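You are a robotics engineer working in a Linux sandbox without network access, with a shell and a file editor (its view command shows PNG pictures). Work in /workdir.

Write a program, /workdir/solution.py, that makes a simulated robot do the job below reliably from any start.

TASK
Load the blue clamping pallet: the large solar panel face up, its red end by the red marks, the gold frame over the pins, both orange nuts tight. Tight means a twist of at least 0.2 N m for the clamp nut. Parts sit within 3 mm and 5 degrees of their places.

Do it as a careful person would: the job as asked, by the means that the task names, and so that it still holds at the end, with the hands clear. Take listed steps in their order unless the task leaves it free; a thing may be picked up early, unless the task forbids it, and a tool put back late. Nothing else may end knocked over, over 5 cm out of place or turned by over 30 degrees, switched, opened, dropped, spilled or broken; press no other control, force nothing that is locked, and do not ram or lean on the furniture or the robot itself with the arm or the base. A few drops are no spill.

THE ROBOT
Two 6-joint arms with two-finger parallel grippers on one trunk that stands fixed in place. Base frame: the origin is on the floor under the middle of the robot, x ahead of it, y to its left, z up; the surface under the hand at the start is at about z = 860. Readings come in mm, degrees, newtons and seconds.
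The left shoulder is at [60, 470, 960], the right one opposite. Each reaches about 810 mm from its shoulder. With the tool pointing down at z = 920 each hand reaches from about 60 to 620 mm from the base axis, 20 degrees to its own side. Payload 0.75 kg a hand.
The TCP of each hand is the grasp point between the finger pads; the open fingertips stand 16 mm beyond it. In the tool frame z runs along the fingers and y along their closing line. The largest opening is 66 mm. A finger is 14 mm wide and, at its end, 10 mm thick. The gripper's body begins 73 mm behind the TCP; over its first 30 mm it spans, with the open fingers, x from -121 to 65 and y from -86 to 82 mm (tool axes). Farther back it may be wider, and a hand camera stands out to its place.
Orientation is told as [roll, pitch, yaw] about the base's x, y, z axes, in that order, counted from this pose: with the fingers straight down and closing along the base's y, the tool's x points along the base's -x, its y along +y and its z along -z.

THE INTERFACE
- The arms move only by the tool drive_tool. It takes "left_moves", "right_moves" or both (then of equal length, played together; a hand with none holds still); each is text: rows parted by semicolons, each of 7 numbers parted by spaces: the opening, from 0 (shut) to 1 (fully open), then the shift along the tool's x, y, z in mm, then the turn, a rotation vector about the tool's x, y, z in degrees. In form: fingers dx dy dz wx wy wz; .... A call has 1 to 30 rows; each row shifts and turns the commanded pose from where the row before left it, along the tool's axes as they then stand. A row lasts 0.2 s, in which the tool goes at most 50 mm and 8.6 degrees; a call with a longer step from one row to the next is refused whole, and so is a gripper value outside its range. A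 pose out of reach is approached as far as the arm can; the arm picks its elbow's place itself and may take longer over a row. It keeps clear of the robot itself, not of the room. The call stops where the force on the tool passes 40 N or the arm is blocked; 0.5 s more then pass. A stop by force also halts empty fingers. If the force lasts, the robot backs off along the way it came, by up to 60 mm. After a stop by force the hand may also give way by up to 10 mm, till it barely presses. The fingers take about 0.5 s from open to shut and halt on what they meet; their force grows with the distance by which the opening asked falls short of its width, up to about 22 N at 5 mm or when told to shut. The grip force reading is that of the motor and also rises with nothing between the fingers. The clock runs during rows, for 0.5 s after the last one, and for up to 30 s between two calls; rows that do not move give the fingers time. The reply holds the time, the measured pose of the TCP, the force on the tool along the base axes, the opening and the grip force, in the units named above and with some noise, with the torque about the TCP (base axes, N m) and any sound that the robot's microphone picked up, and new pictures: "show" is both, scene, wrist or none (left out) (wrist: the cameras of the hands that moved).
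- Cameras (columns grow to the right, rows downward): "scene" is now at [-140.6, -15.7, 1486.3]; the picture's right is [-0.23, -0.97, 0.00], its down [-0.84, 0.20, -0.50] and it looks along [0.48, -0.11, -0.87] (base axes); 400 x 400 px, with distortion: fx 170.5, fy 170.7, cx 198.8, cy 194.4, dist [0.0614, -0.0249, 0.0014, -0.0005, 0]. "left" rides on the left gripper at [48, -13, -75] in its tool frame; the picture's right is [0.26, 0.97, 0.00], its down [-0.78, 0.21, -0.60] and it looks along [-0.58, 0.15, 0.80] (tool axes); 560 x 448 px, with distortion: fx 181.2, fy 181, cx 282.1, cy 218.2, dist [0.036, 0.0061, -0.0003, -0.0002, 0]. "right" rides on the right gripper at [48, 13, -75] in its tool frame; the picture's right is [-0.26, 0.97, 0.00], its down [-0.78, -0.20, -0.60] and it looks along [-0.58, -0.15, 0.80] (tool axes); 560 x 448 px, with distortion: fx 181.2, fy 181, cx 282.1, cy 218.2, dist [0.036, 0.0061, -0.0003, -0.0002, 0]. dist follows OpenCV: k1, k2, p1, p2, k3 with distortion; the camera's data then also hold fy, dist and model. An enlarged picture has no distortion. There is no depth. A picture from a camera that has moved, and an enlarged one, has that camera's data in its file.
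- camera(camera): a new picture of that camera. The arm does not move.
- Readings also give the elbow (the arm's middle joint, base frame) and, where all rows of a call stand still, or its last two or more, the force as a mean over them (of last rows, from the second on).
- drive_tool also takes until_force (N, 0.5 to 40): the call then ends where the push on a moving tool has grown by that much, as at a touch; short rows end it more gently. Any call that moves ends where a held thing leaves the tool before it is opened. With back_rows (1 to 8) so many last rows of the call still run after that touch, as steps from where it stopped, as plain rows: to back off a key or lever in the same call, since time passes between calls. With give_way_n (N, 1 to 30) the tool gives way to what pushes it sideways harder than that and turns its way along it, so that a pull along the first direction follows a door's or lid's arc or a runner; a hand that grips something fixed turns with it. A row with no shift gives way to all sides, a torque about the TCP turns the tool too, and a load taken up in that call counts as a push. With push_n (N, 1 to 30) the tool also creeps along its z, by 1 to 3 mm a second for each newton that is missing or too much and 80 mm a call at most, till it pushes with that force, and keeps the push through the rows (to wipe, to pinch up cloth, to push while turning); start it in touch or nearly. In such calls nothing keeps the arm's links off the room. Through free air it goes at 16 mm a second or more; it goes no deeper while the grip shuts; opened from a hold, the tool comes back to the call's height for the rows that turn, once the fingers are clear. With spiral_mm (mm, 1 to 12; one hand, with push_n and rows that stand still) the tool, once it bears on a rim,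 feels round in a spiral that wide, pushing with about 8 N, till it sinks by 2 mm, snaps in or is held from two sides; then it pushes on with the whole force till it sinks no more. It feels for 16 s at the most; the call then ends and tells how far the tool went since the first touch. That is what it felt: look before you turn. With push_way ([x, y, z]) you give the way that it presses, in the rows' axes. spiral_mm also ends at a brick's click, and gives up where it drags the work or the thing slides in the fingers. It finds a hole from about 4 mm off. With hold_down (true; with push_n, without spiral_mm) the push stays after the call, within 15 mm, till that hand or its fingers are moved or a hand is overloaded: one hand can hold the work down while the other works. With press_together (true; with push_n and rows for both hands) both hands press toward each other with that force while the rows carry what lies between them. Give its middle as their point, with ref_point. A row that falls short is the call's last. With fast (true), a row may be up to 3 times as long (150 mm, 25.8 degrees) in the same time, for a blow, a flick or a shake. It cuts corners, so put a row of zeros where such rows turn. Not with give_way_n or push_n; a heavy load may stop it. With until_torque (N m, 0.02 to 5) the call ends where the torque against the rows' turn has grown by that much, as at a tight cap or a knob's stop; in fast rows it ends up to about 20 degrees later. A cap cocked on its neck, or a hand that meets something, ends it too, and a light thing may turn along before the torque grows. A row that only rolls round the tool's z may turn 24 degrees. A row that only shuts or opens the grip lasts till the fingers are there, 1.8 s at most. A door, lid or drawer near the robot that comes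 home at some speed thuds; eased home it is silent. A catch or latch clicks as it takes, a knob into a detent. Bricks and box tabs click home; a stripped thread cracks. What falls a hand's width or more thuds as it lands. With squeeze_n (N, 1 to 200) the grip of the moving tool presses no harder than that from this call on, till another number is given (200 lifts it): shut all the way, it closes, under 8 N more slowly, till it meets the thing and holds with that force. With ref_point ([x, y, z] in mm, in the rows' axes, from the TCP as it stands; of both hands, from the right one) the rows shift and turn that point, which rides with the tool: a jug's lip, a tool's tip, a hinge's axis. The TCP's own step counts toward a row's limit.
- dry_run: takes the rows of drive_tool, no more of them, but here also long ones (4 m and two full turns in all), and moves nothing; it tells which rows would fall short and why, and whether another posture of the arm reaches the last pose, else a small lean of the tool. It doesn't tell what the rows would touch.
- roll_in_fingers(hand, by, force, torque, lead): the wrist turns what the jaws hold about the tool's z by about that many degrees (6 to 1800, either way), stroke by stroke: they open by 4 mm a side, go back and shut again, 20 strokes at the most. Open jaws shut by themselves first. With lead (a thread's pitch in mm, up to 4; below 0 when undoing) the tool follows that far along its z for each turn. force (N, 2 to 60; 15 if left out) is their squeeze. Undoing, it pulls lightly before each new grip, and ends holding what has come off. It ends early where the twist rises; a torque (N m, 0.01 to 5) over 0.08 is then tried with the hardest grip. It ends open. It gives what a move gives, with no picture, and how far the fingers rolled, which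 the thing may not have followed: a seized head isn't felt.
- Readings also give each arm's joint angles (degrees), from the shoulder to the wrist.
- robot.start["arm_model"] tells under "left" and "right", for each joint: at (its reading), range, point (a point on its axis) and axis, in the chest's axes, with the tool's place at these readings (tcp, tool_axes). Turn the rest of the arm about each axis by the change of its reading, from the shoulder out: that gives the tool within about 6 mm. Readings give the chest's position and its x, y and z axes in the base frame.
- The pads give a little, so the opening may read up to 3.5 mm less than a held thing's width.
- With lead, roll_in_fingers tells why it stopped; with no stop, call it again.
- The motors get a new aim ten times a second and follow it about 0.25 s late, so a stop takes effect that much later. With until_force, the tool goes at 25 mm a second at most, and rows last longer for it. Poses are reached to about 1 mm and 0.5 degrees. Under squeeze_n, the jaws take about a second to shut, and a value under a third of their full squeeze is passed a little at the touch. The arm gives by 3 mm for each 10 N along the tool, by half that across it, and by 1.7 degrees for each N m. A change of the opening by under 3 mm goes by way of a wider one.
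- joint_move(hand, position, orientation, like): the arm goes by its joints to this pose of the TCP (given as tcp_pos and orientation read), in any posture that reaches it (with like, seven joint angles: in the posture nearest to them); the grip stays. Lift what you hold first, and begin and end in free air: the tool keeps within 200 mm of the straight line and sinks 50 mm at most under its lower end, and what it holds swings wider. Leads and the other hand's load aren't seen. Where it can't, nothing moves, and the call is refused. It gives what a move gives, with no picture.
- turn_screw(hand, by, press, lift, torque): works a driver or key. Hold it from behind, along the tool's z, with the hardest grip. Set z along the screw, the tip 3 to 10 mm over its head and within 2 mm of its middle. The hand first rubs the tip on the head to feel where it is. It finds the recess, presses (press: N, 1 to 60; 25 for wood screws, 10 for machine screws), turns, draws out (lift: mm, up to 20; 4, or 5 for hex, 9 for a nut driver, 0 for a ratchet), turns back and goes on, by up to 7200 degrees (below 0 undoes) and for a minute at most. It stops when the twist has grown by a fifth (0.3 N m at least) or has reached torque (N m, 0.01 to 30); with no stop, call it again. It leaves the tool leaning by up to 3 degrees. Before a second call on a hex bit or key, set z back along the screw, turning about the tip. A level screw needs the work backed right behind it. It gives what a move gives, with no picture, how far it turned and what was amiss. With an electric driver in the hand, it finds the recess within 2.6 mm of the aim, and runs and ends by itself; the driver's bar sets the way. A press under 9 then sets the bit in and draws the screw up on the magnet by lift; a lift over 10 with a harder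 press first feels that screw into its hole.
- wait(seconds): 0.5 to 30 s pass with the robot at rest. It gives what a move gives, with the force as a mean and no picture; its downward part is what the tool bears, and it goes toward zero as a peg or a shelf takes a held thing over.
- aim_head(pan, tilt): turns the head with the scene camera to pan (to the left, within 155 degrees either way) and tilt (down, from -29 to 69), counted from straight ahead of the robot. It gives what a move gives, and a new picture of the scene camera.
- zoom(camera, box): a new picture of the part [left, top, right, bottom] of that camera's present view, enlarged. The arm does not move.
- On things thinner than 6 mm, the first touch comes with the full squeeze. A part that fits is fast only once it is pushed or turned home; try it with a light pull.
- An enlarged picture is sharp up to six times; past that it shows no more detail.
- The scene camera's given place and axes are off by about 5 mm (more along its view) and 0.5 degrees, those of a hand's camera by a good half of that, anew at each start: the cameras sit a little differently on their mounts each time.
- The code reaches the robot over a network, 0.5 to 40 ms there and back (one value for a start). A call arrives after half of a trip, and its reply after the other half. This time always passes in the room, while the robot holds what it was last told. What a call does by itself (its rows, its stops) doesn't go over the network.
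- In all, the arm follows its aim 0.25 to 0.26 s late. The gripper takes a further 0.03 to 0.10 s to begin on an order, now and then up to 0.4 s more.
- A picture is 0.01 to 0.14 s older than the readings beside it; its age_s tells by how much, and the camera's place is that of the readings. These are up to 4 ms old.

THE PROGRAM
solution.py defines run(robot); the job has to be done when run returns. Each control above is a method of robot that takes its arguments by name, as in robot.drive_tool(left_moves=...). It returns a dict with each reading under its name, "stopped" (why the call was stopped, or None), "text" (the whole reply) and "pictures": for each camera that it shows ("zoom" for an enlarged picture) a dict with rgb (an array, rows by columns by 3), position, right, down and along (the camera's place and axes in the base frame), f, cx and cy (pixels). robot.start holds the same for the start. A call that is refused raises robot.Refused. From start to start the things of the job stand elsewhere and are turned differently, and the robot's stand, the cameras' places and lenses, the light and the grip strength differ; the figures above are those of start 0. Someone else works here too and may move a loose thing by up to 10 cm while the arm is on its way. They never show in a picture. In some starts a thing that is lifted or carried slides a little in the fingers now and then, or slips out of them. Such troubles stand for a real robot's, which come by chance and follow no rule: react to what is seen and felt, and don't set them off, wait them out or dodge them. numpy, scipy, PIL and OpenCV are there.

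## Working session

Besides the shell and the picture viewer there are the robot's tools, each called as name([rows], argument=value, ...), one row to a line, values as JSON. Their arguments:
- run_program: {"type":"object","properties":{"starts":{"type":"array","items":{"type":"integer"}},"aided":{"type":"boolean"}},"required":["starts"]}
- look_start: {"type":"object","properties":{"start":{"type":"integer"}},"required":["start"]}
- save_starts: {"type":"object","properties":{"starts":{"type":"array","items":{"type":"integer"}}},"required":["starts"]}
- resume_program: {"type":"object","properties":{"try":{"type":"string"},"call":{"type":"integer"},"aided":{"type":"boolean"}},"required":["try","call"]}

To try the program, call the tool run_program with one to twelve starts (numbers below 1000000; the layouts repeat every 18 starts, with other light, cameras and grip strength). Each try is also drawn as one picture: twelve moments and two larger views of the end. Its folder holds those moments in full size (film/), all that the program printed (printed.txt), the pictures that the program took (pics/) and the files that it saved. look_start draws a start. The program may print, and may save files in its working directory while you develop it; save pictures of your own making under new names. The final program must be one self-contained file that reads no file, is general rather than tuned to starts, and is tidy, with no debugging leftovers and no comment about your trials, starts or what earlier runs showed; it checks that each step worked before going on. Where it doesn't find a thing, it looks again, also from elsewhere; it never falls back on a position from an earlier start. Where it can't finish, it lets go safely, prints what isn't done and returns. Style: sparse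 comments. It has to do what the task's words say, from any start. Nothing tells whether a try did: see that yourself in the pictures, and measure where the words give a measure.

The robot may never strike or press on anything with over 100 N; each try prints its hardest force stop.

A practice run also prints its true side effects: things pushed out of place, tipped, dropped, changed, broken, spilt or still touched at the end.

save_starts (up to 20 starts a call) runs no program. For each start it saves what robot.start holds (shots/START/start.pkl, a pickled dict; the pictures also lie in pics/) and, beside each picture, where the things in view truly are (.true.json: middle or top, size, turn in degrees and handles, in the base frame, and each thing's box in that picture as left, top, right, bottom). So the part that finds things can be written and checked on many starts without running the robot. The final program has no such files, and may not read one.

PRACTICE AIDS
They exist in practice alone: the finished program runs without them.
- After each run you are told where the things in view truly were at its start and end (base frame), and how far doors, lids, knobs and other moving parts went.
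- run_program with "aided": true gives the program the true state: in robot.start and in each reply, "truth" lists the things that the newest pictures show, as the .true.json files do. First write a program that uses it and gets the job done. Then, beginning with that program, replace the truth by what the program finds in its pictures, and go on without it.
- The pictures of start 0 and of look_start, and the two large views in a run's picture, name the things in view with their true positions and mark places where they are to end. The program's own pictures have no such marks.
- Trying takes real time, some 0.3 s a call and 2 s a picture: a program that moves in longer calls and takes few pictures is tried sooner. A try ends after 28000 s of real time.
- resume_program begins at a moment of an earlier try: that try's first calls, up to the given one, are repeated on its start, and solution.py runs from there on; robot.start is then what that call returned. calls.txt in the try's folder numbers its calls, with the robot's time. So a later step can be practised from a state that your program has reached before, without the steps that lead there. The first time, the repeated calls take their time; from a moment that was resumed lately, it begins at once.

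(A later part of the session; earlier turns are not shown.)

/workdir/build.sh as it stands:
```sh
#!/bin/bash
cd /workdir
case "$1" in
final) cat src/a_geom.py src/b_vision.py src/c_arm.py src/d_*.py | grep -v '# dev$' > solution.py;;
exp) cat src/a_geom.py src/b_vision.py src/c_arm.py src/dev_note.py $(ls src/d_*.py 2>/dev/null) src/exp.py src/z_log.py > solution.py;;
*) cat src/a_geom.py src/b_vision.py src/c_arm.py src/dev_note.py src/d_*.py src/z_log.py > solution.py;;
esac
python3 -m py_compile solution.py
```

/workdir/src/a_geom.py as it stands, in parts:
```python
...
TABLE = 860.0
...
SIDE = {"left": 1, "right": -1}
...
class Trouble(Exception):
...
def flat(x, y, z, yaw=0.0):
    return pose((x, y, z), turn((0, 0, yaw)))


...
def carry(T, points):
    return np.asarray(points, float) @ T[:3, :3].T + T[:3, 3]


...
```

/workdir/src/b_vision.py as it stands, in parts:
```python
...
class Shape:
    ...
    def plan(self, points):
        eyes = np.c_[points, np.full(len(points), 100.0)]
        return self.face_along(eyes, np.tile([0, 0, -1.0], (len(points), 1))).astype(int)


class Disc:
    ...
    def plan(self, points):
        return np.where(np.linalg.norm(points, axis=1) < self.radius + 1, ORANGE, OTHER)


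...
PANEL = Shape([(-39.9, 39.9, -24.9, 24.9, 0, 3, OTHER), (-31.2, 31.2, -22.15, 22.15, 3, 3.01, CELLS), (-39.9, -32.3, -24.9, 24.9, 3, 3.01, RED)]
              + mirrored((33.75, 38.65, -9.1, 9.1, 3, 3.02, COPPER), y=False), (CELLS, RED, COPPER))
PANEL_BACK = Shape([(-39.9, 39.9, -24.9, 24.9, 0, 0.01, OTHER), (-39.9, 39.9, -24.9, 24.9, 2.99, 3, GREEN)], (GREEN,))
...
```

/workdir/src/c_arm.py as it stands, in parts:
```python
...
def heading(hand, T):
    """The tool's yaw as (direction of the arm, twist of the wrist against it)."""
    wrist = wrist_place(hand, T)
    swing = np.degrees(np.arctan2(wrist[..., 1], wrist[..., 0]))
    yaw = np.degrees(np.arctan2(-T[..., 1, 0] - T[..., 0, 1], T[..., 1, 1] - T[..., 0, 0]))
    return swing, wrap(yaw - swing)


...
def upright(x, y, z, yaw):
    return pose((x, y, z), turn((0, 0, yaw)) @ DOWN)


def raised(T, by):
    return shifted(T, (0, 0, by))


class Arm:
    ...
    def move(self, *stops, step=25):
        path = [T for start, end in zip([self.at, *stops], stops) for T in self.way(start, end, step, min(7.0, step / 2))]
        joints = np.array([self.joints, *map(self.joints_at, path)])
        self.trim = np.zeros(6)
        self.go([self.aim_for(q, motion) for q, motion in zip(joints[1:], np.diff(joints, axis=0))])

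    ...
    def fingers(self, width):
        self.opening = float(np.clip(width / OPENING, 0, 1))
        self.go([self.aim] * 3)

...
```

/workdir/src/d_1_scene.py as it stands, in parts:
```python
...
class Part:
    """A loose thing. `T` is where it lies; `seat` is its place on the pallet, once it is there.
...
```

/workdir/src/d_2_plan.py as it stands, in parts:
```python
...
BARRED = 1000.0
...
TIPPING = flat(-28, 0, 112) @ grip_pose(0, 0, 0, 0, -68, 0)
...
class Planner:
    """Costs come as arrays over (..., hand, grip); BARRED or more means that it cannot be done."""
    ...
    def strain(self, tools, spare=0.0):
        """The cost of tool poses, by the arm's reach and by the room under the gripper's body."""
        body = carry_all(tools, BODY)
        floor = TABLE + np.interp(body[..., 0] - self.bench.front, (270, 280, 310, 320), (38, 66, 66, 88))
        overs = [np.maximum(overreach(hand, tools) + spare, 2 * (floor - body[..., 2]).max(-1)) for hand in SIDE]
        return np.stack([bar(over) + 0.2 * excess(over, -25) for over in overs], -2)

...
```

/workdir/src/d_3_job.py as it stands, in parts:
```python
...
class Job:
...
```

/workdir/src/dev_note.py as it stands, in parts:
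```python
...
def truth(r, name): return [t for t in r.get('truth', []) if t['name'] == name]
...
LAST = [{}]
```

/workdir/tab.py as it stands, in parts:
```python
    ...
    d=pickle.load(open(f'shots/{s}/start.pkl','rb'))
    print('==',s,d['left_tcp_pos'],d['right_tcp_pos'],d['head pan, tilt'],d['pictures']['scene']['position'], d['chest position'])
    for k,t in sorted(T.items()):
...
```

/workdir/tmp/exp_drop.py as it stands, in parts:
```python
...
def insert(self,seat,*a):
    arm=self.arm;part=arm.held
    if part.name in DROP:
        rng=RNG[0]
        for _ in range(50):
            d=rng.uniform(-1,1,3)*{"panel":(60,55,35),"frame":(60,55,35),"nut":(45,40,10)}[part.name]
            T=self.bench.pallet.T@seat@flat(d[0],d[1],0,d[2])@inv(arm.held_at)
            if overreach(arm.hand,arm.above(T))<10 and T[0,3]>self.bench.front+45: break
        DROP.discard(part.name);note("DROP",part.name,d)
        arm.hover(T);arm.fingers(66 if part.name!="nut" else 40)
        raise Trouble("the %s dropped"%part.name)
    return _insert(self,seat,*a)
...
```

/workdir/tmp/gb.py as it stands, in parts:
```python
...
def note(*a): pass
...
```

run_program(starts=[108,109,111,113,115,117,121,122], aided=true)

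```text
start 108: the program ran to its end; ended at 734 s after 554 calls; force stops 0; side effects: none; picture: runs/053_start108/film.png
truly, at the start (base frame, mm): clamping pallet middle [358.0, -75.0, 878.0], turned 7.0 degrees; large solar panel middle [311.0, -206.0, 875.0], turned -82.0 degrees; clamp frame middle [420.0, 52.0, 864.0], turned -8.0 degrees; clamp nut middle [450.0, 145.0, 867.0], turned 6.0 degrees; clamp nut middle [434.0, 196.0, 867.0], turned -55.0 degrees; ribbed parts board middle [338.0, -259.0, 867.0], turned -92.0 degrees; belt switch middle [575.0, 155.0, 924.0], turned to 50.0 degrees (shut 0.0, open 100.0); stopper switch middle [575.0, 100.0, 924.0], turned to 0.0 degrees (shut 0.0, open 90.0); clamp switch middle [575.0, 45.0, 924.0], turned to 0.0 degrees (shut 0.0, open 90.0); emergency stop button middle [575.0, -130.0, 939.0], slid to 0.0 (shut 0.0, open 8.0); main switch middle [575.0, -65.0, 923.0], turned to 90.0 degrees (shut 0.0, open 90.0); reset button middle [575.0, -10.0, 917.0], slid to -0.0 (shut 0.0, open 4.0); wiping sponge middle [550.0, -222.0, 871.0]; ink pad middle [553.0, -300.0, 865.0], turned -90.0 degrees; rubber stamp middle [555.0, -362.0, 890.0], turned -2.0 degrees
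truly, at the end (base frame, mm): clamping pallet middle [355.0, 22.0, 878.0], turned -24.0 degrees; large solar panel middle [355.0, 22.0, 879.0], turned -24.0 degrees; clamp frame middle [356.0, 22.0, 885.0], turned -23.0 degrees; clamp nut middle [450.0, 145.0, 867.0], turned 6.0 degrees; clamp nut middle [434.0, 196.0, 867.0], turned -55.0 degrees; clamp switch middle [575.0, 45.0, 924.0], turned to 0.0 degrees (shut 0.0, open 90.0); stopper switch middle [575.0, 100.0, 924.0], turned to 0.0 degrees (shut 0.0, open 90.0); main switch middle [575.0, -65.0, 923.0], turned to 90.0 degrees (shut 0.0, open 90.0); belt switch middle [575.0, 155.0, 924.0], turned to 50.0 degrees (shut 0.0, open 100.0); emergency stop button middle [575.0, -130.0, 939.0], slid to 0.0 (shut 0.0, open 8.0); ribbed parts board middle [338.0, -259.0, 867.0], turned -92.0 degrees; wiping sponge middle [550.0, -222.0, 871.0]; rubber stamp middle [555.0, -362.0, 890.0], turned -2.0 degrees; ink pad middle [553.0, -300.0, 865.0], turned -90.0 degrees; solar panel middle [750.0, -30.0, 861.0], turned -82.0 degrees; cracked solar panel middle [750.0, -120.0, 861.0], turned -70.0 degrees
truly, parts that move: belt switch turns from 0 (shut) to 100 (open) degrees: 50 at the start, 50 to 50 on the way, 50 at the end; stopper switch turns from 0 (shut) to 90 (open) degrees: 0 at the start, 0 to 0 on the way, 0 at the end; clamp switch turns from 0 (shut) to 90 (open) degrees: 0 at the start, 0 to 0 on the way, 0 at the end; emergency stop button slides from 0 (shut) to 8 (open) mm: 0 at the start, 0 to 0 on the way, 0 at the end; main switch turns from 0 (shut) to 90 (open) degrees: 90 at the start, 90 to 90 on the way, 90 at the end; reset button slides from 0 (shut) to 4 (open) mm: -0 at the start,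 -0 to -0 on the way, -0 at the end; supplies cupboard door turns from 0 (shut) to 110 (open) degrees: 0 at the start, 0 to 0 on the way, 0 at the end; test button slides from 0 (shut) to 4 (open) mm: -0 at the start, -0 to -0 on the way, -0 at the end
6 troubles: #168 left arm was stopped: stopped in row 5 (left hand): the | #202 left arm was stopped: stopped in row 5 (left hand): the | #241 frame dropped | #395 left arm was stopped: stopped in row 6 (left hand): the || TEST OK

start 109: the program ran to its end; ended at 462 s after 394 calls; force stops 0; side effects: none; picture: runs/053_start109/film.png
truly, at the start (base frame, mm): clamping pallet middle [426.0, 39.0, 878.0], turned -78.0 degrees; large solar panel middle [403.0, -198.0, 872.0], turned 76.0 degrees; clamp frame middle [551.0, 50.0, 864.0], turned 79.0 degrees; clamp nut middle [447.0, 208.0, 867.0], turned -37.0 degrees; clamp nut middle [573.0, 273.0, 867.0], turned -64.0 degrees; ribbed parts board middle [453.0, -185.0, 867.0], turned -116.0 degrees; emergency stop button middle [675.0, -30.0, 939.0], slid to 0.0 (shut 0.0, open 8.0); wiping sponge middle [650.0, -122.0, 871.0]; main switch middle [675.0, 35.0, 923.0], turned to 90.0 degrees (shut 0.0, open 90.0); clamp switch middle [675.0, 145.0, 924.0], turned to 0.0 degrees (shut 0.0, open 90.0); ink pad middle [653.0, -200.0, 865.0], turned -90.0 degrees; reset button middle [675.0, 90.0, 917.0], slid to -0.0 (shut 0.0, open 4.0); stopper switch middle [675.0, 200.0, 924.0], turned to 0.0 degrees (shut 0.0, open 90.0)
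truly, at the end (base frame, mm): clamping pallet middle [423.0, 72.0, 878.0], turned -88.0 degrees; large solar panel middle [423.0, 72.0, 879.0], turned -88.0 degrees; clamp frame middle [423.0, 72.0, 885.0], turned -88.0 degrees; clamp nut middle [447.0, 208.0, 867.0], turned -37.0 degrees; clamp nut middle [573.0, 273.0, 867.0], turned -64.0 degrees; reset button middle [675.0, 90.0, 917.0], slid to -0.0 (shut 0.0, open 4.0); main switch middle [675.0, 35.0, 923.0], turned to 90.0 degrees (shut 0.0, open 90.0); clamp switch middle [675.0, 145.0, 924.0], turned to 0.0 degrees (shut 0.0, open 90.0); ribbed parts board middle [453.0, -185.0, 867.0], turned -116.0 degrees; emergency stop button middle [675.0, -30.0, 939.0], slid to 0.0 (shut 0.0, open 8.0); stopper switch middle [675.0, 200.0, 924.0], turned to 0.0 degrees (shut 0.0, open 90.0); wiping sponge middle [650.0, -122.0, 871.0]; belt switch middle [675.0, 255.0, 924.0], turned to 50.0 degrees (shut 0.0, open 100.0); ink pad middle [653.0, -200.0, 865.0], turned -90.0 degrees; rubber stamp middle [655.0, -262.0, 890.0], turned -2.0 degrees; antistatic brush middle [792.0, -122.0, 869.0], turned 10.0 degrees
truly, parts that move: emergency stop button slides from 0 (shut) to 8 (open) mm: 0 at the start, 0 to 0 on the way, 0 at the end; main switch turns from 0 (shut) to 90 (open) degrees: 90 at the start, 90 to 90 on the way, 90 at the end; clamp switch turns from 0 (shut) to 90 (open) degrees: 0 at the start, 0 to 0 on the way, 0 at the end; reset button slides from 0 (shut) to 4 (open) mm: -0 at the start, -0 to -0 on the way, -0 at the end; stopper switch turns from 0 (shut) to 90 (open) degrees: 0 at the start, 0 to 0 on the way, 0 at the end; belt switch turns from 0 (shut) to 100 (open) degrees: 50 at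 the start, 50 to 50 on the way, 50 at the end; test button slides from 0 (shut) to 4 (open) mm: -0 at the start, -0 to -0 on the way, -0 at the end; supplies cupboard door turns from 0 (shut) to 110 (open) degrees: 0 at the start, 0 to 0 on the way, 0 at the end
1 troubles: #241 frame dropped || TEST OK

start 111: the program ran to its end; ended at 296 s after 229 calls; force stops 0; side effects: none; picture: runs/053_start111/film.png
truly, at the start (base frame, mm): clamping pallet middle [373.0, -69.0, 878.0], turned 17.0 degrees; large solar panel middle [308.0, -323.0, 875.0], turned 61.0 degrees; clamp frame middle [411.0, 69.0, 864.0], turned -11.0 degrees; clamp nut middle [395.0, 197.0, 867.0], turned 176.0 degrees; clamp nut middle [461.0, 155.0, 867.0], turned -3.0 degrees; ribbed parts board middle [331.0, -283.0, 867.0], turned -92.0 degrees; emergency stop button middle [575.0, -130.0, 939.0], slid to 0.0 (shut 0.0, open 8.0); stopper switch middle [575.0, 100.0, 924.0], turned to 0.0 degrees (shut 0.0, open 90.0); belt switch middle [575.0, 155.0, 924.0], turned to 50.0 degrees (shut 0.0, open 100.0); main switch middle [575.0, -65.0, 923.0], turned to 90.0 degrees (shut 0.0, open 90.0); clamp switch middle [575.0, 45.0, 924.0], turned to 0.0 degrees (shut 0.0, open 90.0); wiping sponge middle [550.0, -222.0, 871.0]; reset button middle [575.0, -10.0, 917.0], slid to -0.0 (shut 0.0, open 4.0); ink pad middle [553.0, -300.0, 865.0], turned -90.0 degrees; rubber stamp middle [555.0, -362.0, 890.0], turned -2.0 degrees
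truly, at the end (base frame, mm): clamping pallet middle [350.0, -24.0, 878.0], turned -11.0 degrees; large solar panel middle [350.0, -24.0, 879.0], turned -11.0 degrees; clamp frame middle [350.0, -25.0, 885.0], turned -11.0 degrees; clamp nut middle [395.0, 197.0, 867.0], turned 176.0 degrees; clamp nut middle [461.0, 155.0, 867.0], turned -3.0 degrees; reset button middle [575.0, -10.0, 917.0], slid to -0.0 (shut 0.0, open 4.0); main switch middle [575.0, -65.0, 923.0], turned to 90.0 degrees (shut 0.0, open 90.0); clamp switch middle [575.0, 45.0, 924.0], turned to 0.0 degrees (shut 0.0, open 90.0); emergency stop button middle [575.0, -130.0, 939.0], slid to 0.0 (shut 0.0, open 8.0); stopper switch middle [575.0, 100.0, 924.0], turned to 0.0 degrees (shut 0.0, open 90.0); ribbed parts board middle [328.0, -281.0, 867.0], turned -93.0 degrees; wiping sponge middle [550.0, -222.0, 871.0]; belt switch middle [575.0, 155.0, 924.0], turned to 50.0 degrees (shut 0.0, open 100.0); ink pad middle [553.0, -300.0, 865.0], turned -90.0 degrees; rubber stamp middle [555.0, -362.0, 890.0], turned -2.0 degrees; solar panel middle [750.0, -30.0, 861.0], turned -82.0 degrees
truly, parts that move: emergency stop button slides from 0 (shut) to 8 (open) mm: 0 at the start, 0 to 0 on the way, 0 at the end; stopper switch turns from 0 (shut) to 90 (open) degrees: 0 at the start, 0 to 0 on the way, 0 at the end; belt switch turns from 0 (shut) to 100 (open) degrees: 50 at the start, 50 to 50 on the way, 50 at the end; main switch turns from 0 (shut) to 90 (open) degrees: 90 at the start, 90 to 90 on the way, 90 at the end; clamp switch turns from 0 (shut) to 90 (open) degrees: 0 at the start, 0 to 0 on the way, 0 at the end; reset button slides from 0 (shut) to 4 (open) mm: -0 at the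 start, -0 to -0 on the way, -0 at the end; supplies cupboard door turns from 0 (shut) to 110 (open) degrees: 0 at the start, 0 to 0 on the way, 0 at the end; test button slides from 0 (shut) to 4 (open) mm: -0 at the start, -0 to -0 on the way, -0 at the end
1 troubles: #118 frame dropped || TEST OK

start 113: the program ran to its end; ended at 373 s after 335 calls; force stops 0; side effects: none; picture: runs/053_start113/film.png
truly, at the start (base frame, mm): clamping pallet middle [332.0, 39.0, 878.0], turned -114.0 degrees; large solar panel middle [338.0, -197.0, 869.0], turned 114.0 degrees; clamp frame middle [425.0, 211.0, 864.0], turned 174.0 degrees; clamp nut middle [287.0, 230.0, 867.0], turned 169.0 degrees; clamp nut middle [333.0, 290.0, 867.0], turned 87.0 degrees; belt switch middle [575.0, 255.0, 924.0], turned to 50.0 degrees (shut 0.0, open 100.0); ribbed parts board middle [393.0, -202.0, 867.0], turned -78.0 degrees; emergency stop button middle [575.0, -30.0, 939.0], slid to 0.0 (shut 0.0, open 8.0); main switch middle [575.0, 35.0, 923.0], turned to 90.0 degrees (shut 0.0, open 90.0); stopper switch middle [575.0, 200.0, 924.0], turned to 0.0 degrees (shut 0.0, open 90.0); reset button middle [575.0, 90.0, 917.0], slid to -0.0 (shut 0.0, open 4.0); wiping sponge middle [550.0, -122.0, 871.0]; clamp switch middle [575.0, 145.0, 924.0], turned to 0.0 degrees (shut 0.0, open 90.0); ink pad middle [553.0, -200.0, 865.0], turned -90.0 degrees
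truly, at the end (base frame, mm): clamping pallet middle [333.0, 42.0, 878.0], turned -113.0 degrees; large solar panel middle [333.0, 41.0, 879.0], turned -113.0 degrees; clamp frame middle [334.0, 42.0, 885.0], turned -113.0 degrees; clamp nut middle [287.0, 230.0, 867.0], turned 169.0 degrees; clamp nut middle [333.0, 290.0, 867.0], turned 87.0 degrees; main switch middle [575.0, 35.0, 923.0], turned to 90.0 degrees (shut 0.0, open 90.0); emergency stop button middle [575.0, -30.0, 939.0], slid to 0.0 (shut 0.0, open 8.0); ribbed parts board middle [396.0, -201.0, 867.0], turned -78.0 degrees; clamp switch middle [575.0, 145.0, 924.0], turned to 0.0 degrees (shut 0.0, open 90.0); wiping sponge middle [550.0, -122.0, 871.0]; stopper switch middle [575.0, 200.0, 924.0], turned to 0.0 degrees (shut 0.0, open 90.0); belt switch middle [575.0, 255.0, 924.0], turned to 50.0 degrees (shut 0.0, open 100.0); ink pad middle [553.0, -200.0, 865.0], turned -90.0 degrees; rubber stamp middle [555.0, -262.0, 890.0], turned -2.0 degrees; antistatic brush middle [692.0, -122.0, 869.0], turned 10.0 degrees; solar panel middle [750.0, 70.0, 861.0], turned -82.0 degrees
truly, parts that move: belt switch turns from 0 (shut) to 100 (open) degrees: 50 at the start, 50 to 50 on the way, 50 at the end; emergency stop button slides from 0 (shut) to 8 (open) mm: 0 at the start, 0 to 0 on the way, 0 at the end; main switch turns from 0 (shut) to 90 (open) degrees: 90 at the start, 90 to 90 on the way, 90 at the end; stopper switch turns from 0 (shut) to 90 (open) degrees: 0 at the start, 0 to 0 on the way, 0 at the end; reset button slides from 0 (shut) to 4 (open) mm: -0 at the start, -0 to -0 on the way, -0 at the end; clamp switch turns from 0 (shut) to 90 (open) degrees: 0 at the start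, 0 to 0 on the way, 0 at the end; test button slides from 0 (shut) to 4 (open) mm: -0 at the start, -0 to -0 on the way, -0 at the end; supplies cupboard door turns from 0 (shut) to 110 (open) degrees: 0 at the start, 0 to 0 on the way, 0 at the end
3 troubles: #36 fingers did not get down beside the panel | #171 panel does not go into its place | #276 frame dropped || TEST OK

start 115: the program ran to its end; ended at 234 s after 186 calls; force stops 0; side effects: none; picture: runs/053_start115/film.png
truly, at the start (base frame, mm): clamping pallet middle [323.0, -24.0, 878.0], turned -77.0 degrees; large solar panel middle [471.0, -213.0, 861.0], turned -93.0 degrees; clamp frame middle [399.0, 165.0, 864.0], turned -12.0 degrees; clamp nut middle [346.0, 281.0, 867.0], turned 21.0 degrees; clamp nut middle [409.0, 273.0, 867.0], turned 26.0 degrees; ribbed parts board middle [360.0, -210.0, 867.0], turned -90.0 degrees; belt switch middle [575.0, 205.0, 924.0], turned to 50.0 degrees (shut 0.0, open 100.0); stopper switch middle [575.0, 150.0, 924.0], turned to 0.0 degrees (shut 0.0, open 90.0); emergency stop button middle [575.0, -80.0, 939.0], slid to 0.0 (shut 0.0, open 8.0); clamp switch middle [575.0, 95.0, 924.0], turned to 0.0 degrees (shut 0.0, open 90.0); main switch middle [575.0, -15.0, 923.0], turned to 90.0 degrees (shut 0.0, open 90.0); reset button middle [575.0, 40.0, 917.0], slid to -0.0 (shut 0.0, open 4.0); wiping sponge middle [550.0, -172.0, 871.0]; ink pad middle [553.0, -250.0, 865.0], turned -90.0 degrees; rubber stamp middle [555.0, -312.0, 890.0], turned -2.0 degrees
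truly, at the end (base frame, mm): clamping pallet middle [323.0, -24.0, 878.0], turned -77.0 degrees; large solar panel middle [323.0, -24.0, 879.0], turned -77.0 degrees; clamp frame middle [322.0, -24.0, 885.0], turned -77.0 degrees; clamp nut middle [346.0, 281.0, 867.0], turned 21.0 degrees; clamp nut middle [409.0, 273.0, 867.0], turned 26.0 degrees; ribbed parts board middle [360.0, -210.0, 867.0], turned -90.0 degrees; emergency stop button middle [575.0, -80.0, 939.0], slid to 0.0 (shut 0.0, open 8.0); wiping sponge middle [550.0, -172.0, 871.0]; clamp switch middle [575.0, 95.0, 924.0], turned to 0.0 degrees (shut 0.0, open 90.0); stopper switch middle [575.0, 150.0, 924.0], turned to 0.0 degrees (shut 0.0, open 90.0); belt switch middle [575.0, 205.0, 924.0], turned to 50.0 degrees (shut 0.0, open 100.0); rubber stamp middle [555.0, -312.0, 890.0], turned -2.0 degrees; antistatic brush middle [692.0, -172.0, 869.0], turned 10.0 degrees; pass bin middle [680.0, -265.0, 877.0], turned -90.0 degrees; solar panel middle [750.0, 20.0, 861.0], turned -82.0 degrees; cracked solar panel middle [750.0, -70.0, 861.0], turned -70.0 degrees
truly, parts that move: belt switch turns from 0 (shut) to 100 (open) degrees: 50 at the start, 50 to 50 on the way, 50 at the end; stopper switch turns from 0 (shut) to 90 (open) degrees: 0 at the start, 0 to 0 on the way, 0 at the end; emergency stop button slides from 0 (shut) to 8 (open) mm: 0 at the start, 0 to 0 on the way, 0 at the end; clamp switch turns from 0 (shut) to 90 (open) degrees: 0 at the start, 0 to 0 on the way, 0 at the end; main switch turns from 0 (shut) to 90 (open) degrees: 90 at the start, 90 to 90 on the way, 90 at the end; reset button slides from 0 (shut) to 4 (open) mm: -0 at the start, -0 to -0 on the way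, -0 at the end; test button slides from 0 (shut) to 4 (open) mm: -0 at the start, -0 to -0 on the way, -0 at the end; supplies cupboard door turns from 0 (shut) to 110 (open) degrees: 0 at the start, 0 to 0 on the way, 0 at the end
2 troubles: #88 left arm was stopped: stopped in row 15 (left hand): the | #123 frame is not held || TEST OK

start 117: the program ran to its end; ended at 286 s after 248 calls; force stops 0; side effects: none; picture: runs/053_start117/film.png
truly, at the start (base frame, mm): clamping pallet middle [474.0, 65.0, 878.0], turned 15.0 degrees; large solar panel middle [428.0, -95.0, 871.0], turned -149.0 degrees; clamp frame middle [478.0, 246.0, 864.0], turned 16.0 degrees; clamp nut middle [399.0, 375.0, 867.0], turned -143.0 degrees; clamp nut middle [494.0, 444.0, 867.0], turned 171.0 degrees; ribbed parts board middle [492.0, -122.0, 867.0], turned -71.0 degrees; emergency stop button middle [675.0, 20.0, 939.0], slid to 0.0 (shut 0.0, open 8.0); wiping sponge middle [650.0, -72.0, 871.0]; main switch middle [675.0, 85.0, 923.0], turned to 90.0 degrees (shut 0.0, open 90.0); ink pad middle [653.0, -150.0, 865.0], turned -90.0 degrees; rubber stamp middle [655.0, -212.0, 890.0], turned -2.0 degrees
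truly, at the end (base frame, mm): clamping pallet middle [474.0, 65.0, 878.0], turned 15.0 degrees; large solar panel middle [474.0, 66.0, 879.0], turned 15.0 degrees; clamp frame middle [475.0, 65.0, 885.0], turned 15.0 degrees; clamp nut middle [399.0, 375.0, 867.0], turned -143.0 degrees; clamp nut middle [494.0, 444.0, 867.0], turned 171.0 degrees; ribbed parts board middle [494.0, -123.0, 867.0], turned -70.0 degrees; emergency stop button middle [675.0, 20.0, 939.0], slid to 0.0 (shut 0.0, open 8.0); reset button middle [675.0, 140.0, 917.0], slid to -0.0 (shut 0.0, open 4.0); wiping sponge middle [650.0, -72.0, 871.0]; clamp switch middle [675.0, 195.0, 924.0], turned to 0.0 degrees (shut 0.0, open 90.0); stopper switch middle [675.0, 250.0, 924.0], turned to 0.0 degrees (shut 0.0, open 90.0); ink pad middle [653.0, -150.0, 865.0], turned -90.0 degrees; belt switch middle [675.0, 305.0, 924.0], turned to 50.0 degrees (shut 0.0, open 100.0); rubber stamp middle [655.0, -212.0, 890.0], turned -2.0 degrees; antistatic brush middle [792.0, -72.0, 869.0], turned 10.0 degrees; cracked solar panel middle [850.0, 30.0, 861.0], turned -70.0 degrees
truly, parts that move: emergency stop button slides from 0 (shut) to 8 (open) mm: 0 at the start, 0 to 0 on the way, 0 at the end; main switch turns from 0 (shut) to 90 (open) degrees: 90 at the start, 90 to 90 on the way, 90 at the end; reset button slides from 0 (shut) to 4 (open) mm: -0 at the start, -0 to -0 on the way, -0 at the end; belt switch turns from 0 (shut) to 100 (open) degrees: 50 at the start, 50 to 50 on the way, 50 at the end; stopper switch turns from 0 (shut) to 90 (open) degrees: 0 at the start, 0 to 0 on the way, 0 at the end; clamp switch turns from 0 (shut) to 90 (open) degrees: 0 at the start, 0 to 0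 on the way, 0 at the end; test button slides from 0 (shut) to 4 (open) mm: -0 at the start, -0 to -0 on the way, -0 at the end
2 troubles: #149 left arm was stopped: stopped in row 5 (left hand): the | #188 frame dropped || TEST OK

start 121: the program ran to its end; ended at 196 s after 160 calls; force stops 0; side effects: none; picture: runs/053_start121/film.png
truly, at the start (base frame, mm): clamping pallet middle [373.0, -23.0, 878.0], turned -39.0 degrees; large solar panel middle [379.0, -253.0, 875.0], turned -50.0 degrees; clamp frame middle [369.0, 163.0, 864.0], turned 166.0 degrees; clamp nut middle [354.0, 253.0, 867.0], turned -78.0 degrees; clamp nut middle [446.0, 257.0, 867.0], turned -7.0 degrees; belt switch middle [575.0, 205.0, 924.0], turned to 50.0 degrees (shut 0.0, open 100.0); stopper switch middle [575.0, 150.0, 924.0], turned to 0.0 degrees (shut 0.0, open 90.0); ribbed parts board middle [394.0, -236.0, 867.0], turned -85.0 degrees; clamp switch middle [575.0, 95.0, 924.0], turned to 0.0 degrees (shut 0.0, open 90.0); emergency stop button middle [575.0, -80.0, 939.0], slid to 0.0 (shut 0.0, open 8.0); main switch middle [575.0, -15.0, 923.0], turned to 90.0 degrees (shut 0.0, open 90.0); reset button middle [575.0, 40.0, 917.0], slid to -0.0 (shut 0.0, open 4.0); wiping sponge middle [550.0, -172.0, 871.0]; ink pad middle [553.0, -250.0, 865.0], turned -90.0 degrees; rubber stamp middle [555.0, -312.0, 890.0], turned -2.0 degrees
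truly, at the end (base frame, mm): clamping pallet middle [373.0, -23.0, 878.0], turned -39.0 degrees; large solar panel middle [373.0, -23.0, 879.0], turned -39.0 degrees; clamp frame middle [373.0, -24.0, 885.0], turned -39.0 degrees; clamp nut middle [354.0, 253.0, 867.0], turned -78.0 degrees; clamp nut middle [446.0, 257.0, 867.0], turned -7.0 degrees; emergency stop button middle [575.0, -80.0, 939.0], slid to 0.0 (shut 0.0, open 8.0); ribbed parts board middle [394.0, -236.0, 867.0], turned -85.0 degrees; clamp switch middle [575.0, 95.0, 924.0], turned to 0.0 degrees (shut 0.0, open 90.0); wiping sponge middle [550.0, -172.0, 871.0]; stopper switch middle [575.0, 150.0, 924.0], turned to 0.0 degrees (shut 0.0, open 90.0); ink pad middle [553.0, -250.0, 865.0], turned -90.0 degrees; belt switch middle [575.0, 205.0, 924.0], turned to 50.0 degrees (shut 0.0, open 100.0); rubber stamp middle [555.0, -312.0, 890.0], turned -2.0 degrees; antistatic brush middle [692.0, -172.0, 869.0], turned 10.0 degrees; solar panel middle [750.0, 20.0, 861.0], turned -82.0 degrees; pass bin middle [680.0, -265.0, 877.0], turned -90.0 degrees
truly, parts that move: belt switch turns from 0 (shut) to 100 (open) degrees: 50 at the start, 50 to 50 on the way, 50 at the end; stopper switch turns from 0 (shut) to 90 (open) degrees: 0 at the start, 0 to 0 on the way, 0 at the end; clamp switch turns from 0 (shut) to 90 (open) degrees: 0 at the start, 0 to 0 on the way, 0 at the end; emergency stop button slides from 0 (shut) to 8 (open) mm: 0 at the start, 0 to 0 on the way, 0 at the end; main switch turns from 0 (shut) to 90 (open) degrees: 90 at the start, 90 to 90 on the way, 90 at the end; reset button slides from 0 (shut) to 4 (open) mm: -0 at the start, -0 to -0 on the way, -0 at the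 end; test button slides from 0 (shut) to 4 (open) mm: -0 at the start, -0 to -0 on the way, -0 at the end; supplies cupboard door turns from 0 (shut) to 110 (open) degrees: 0 at the start, 0 to 0 on the way, 0 at the end
1 troubles: #107 frame dropped || TEST OK

start 122: the program ran to its end; ended at 190 s after 155 calls; force stops 0; side effects: none; picture: runs/053_start122/film.png
truly, at the start (base frame, mm): clamping pallet middle [389.0, 36.0, 878.0], turned 106.0 degrees; large solar panel middle [399.0, -192.0, 864.0], turned -99.0 degrees; clamp frame middle [356.0, 230.0, 864.0], turned -130.0 degrees; clamp nut middle [454.0, 384.0, 867.0], turned 73.0 degrees; clamp nut middle [466.0, 239.0, 867.0], turned -75.0 degrees; ribbed parts board middle [325.0, -190.0, 867.0], turned -83.0 degrees; emergency stop button middle [575.0, -30.0, 939.0], slid to 0.0 (shut 0.0, open 8.0); main switch middle [575.0, 35.0, 923.0], turned to 90.0 degrees (shut 0.0, open 90.0); wiping sponge middle [550.0, -122.0, 871.0]; reset button middle [575.0, 90.0, 917.0], slid to -0.0 (shut 0.0, open 4.0); stopper switch middle [575.0, 200.0, 924.0], turned to 0.0 degrees (shut 0.0, open 90.0); ink pad middle [553.0, -200.0, 865.0], turned -90.0 degrees; belt switch middle [575.0, 255.0, 924.0], turned to 50.0 degrees (shut 0.0, open 100.0); clamp switch middle [575.0, 145.0, 924.0], turned to 0.0 degrees (shut 0.0, open 90.0); rubber stamp middle [555.0, -262.0, 890.0], turned -2.0 degrees
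truly, at the end (base frame, mm): clamping pallet middle [389.0, 36.0, 878.0], turned 106.0 degrees; large solar panel middle [390.0, 37.0, 879.0], turned 106.0 degrees; clamp frame middle [390.0, 36.0, 885.0], turned 106.0 degrees; clamp nut middle [454.0, 384.0, 867.0], turned 73.0 degrees; clamp nut middle [466.0, 239.0, 867.0], turned -75.0 degrees; main switch middle [575.0, 35.0, 923.0], turned to 90.0 degrees (shut 0.0, open 90.0); reset button middle [575.0, 90.0, 917.0], slid to -0.0 (shut 0.0, open 4.0); emergency stop button middle [575.0, -30.0, 939.0], slid to 0.0 (shut 0.0, open 8.0); clamp switch middle [575.0, 145.0, 924.0], turned to 0.0 degrees (shut 0.0, open 90.0); wiping sponge middle [550.0, -122.0, 871.0]; ribbed parts board middle [329.0, -190.0, 867.0], turned -83.0 degrees; stopper switch middle [575.0, 200.0, 924.0], turned to 0.0 degrees (shut 0.0, open 90.0); belt switch middle [575.0, 255.0, 924.0], turned to 50.0 degrees (shut 0.0, open 100.0); ink pad middle [553.0, -200.0, 865.0], turned -90.0 degrees; rubber stamp middle [555.0, -262.0, 890.0], turned -2.0 degrees; antistatic brush middle [692.0, -122.0, 869.0], turned 10.0 degrees
truly, parts that move: emergency stop button slides from 0 (shut) to 8 (open) mm: 0 at the start, 0 to 0 on the way, 0 at the end; main switch turns from 0 (shut) to 90 (open) degrees: 90 at the start, 90 to 90 on the way, 90 at the end; reset button slides from 0 (shut) to 4 (open) mm: -0 at the start, -0 to -0 on the way, -0 at the end; stopper switch turns from 0 (shut) to 90 (open) degrees: 0 at the start, 0 to 0 on the way, 0 at the end; belt switch turns from 0 (shut) to 100 (open) degrees: 50 at the start, 50 to 50 on the way, 50 at the end; clamp switch turns from 0 (shut) to 90 (open) degrees: 0 at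 the start, 0 to 0 on the way, 0 at the end; test button slides from 0 (shut) to 4 (open) mm: -0 at the start, -0 to -0 on the way, -0 at the end
1 troubles: #94 frame dropped || TEST OK
```

```bash
cd /workdir; cat > src/exp.py <<'E'
REPLAY=None
# drop test: the panel is first tipped face down at a random place on or near the pallet or board
S={"flip":True}
Part.seating=property(lambda s: s.turning if s.shape is PANEL_BACK or (s.shape is PANEL and S["flip"]) else s.placing)
_seat=Planner.seating
def seating(self,part,pallet,grips):
    if part.shape is PANEL and S["flip"]:
        part.shape=PANEL_BACK
        try: return _seat(self,part,pallet,grips)
        finally: part.shape=PANEL
    return _seat(self,part,pallet,grips)
Planner.seating=seating
_pp=Job.place_panel
def place_panel(self,part):
    if not S["flip"]: return _pp(self,part)
    arm=self.arm;rng=S["rng"];S["flip"]=False;b=self.bench
    for n in range(3000):
        d=rng.uniform(-1,1,3)*(70,70,180);on=b.pallet if rng.random()<.6 else b.board
        L=flat(*carry(on.T,(d[0],d[1],0))[:2],TABLE+3,d[2]);T=L@TIPPING
        if self.plan.strain(T[None])[list(SIDE).index(arm.hand),0]<BARRED and L[0,3]>b.front+80 and L[1,3]>b.right+70: break
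    note("DROP",on.name,d,n)
    over=upright(*T[:3,3],sum(heading(arm.hand,T)))
    arm.move(raised(arm.at,T[2,3]-arm.at[2,3]),over,T,step=15);arm.fingers(66);arm.held=None;arm.move(over)
    note("LIES",truth(LAST[0],"large solar panel"))
    raise Trouble("the %s dropped"%part.name)
Job.place_panel=place_panel
_advance=Job.advance
def advance(self):
    if self.bench.panel.done: print("TEST OK");raise SystemExit
    return _advance(self)
Job.advance=advance
_r0=run
def run(robot):
    S["rng"]=np.random.default_rng(int(1000*np.abs(robot.start["left_tcp_pos"]).sum()))
    try: _r0(robot)
    except SystemExit: pass
E
./build.sh exp; cp src/exp.py tmp/exp_flip.py
```

```text
(no output)
```

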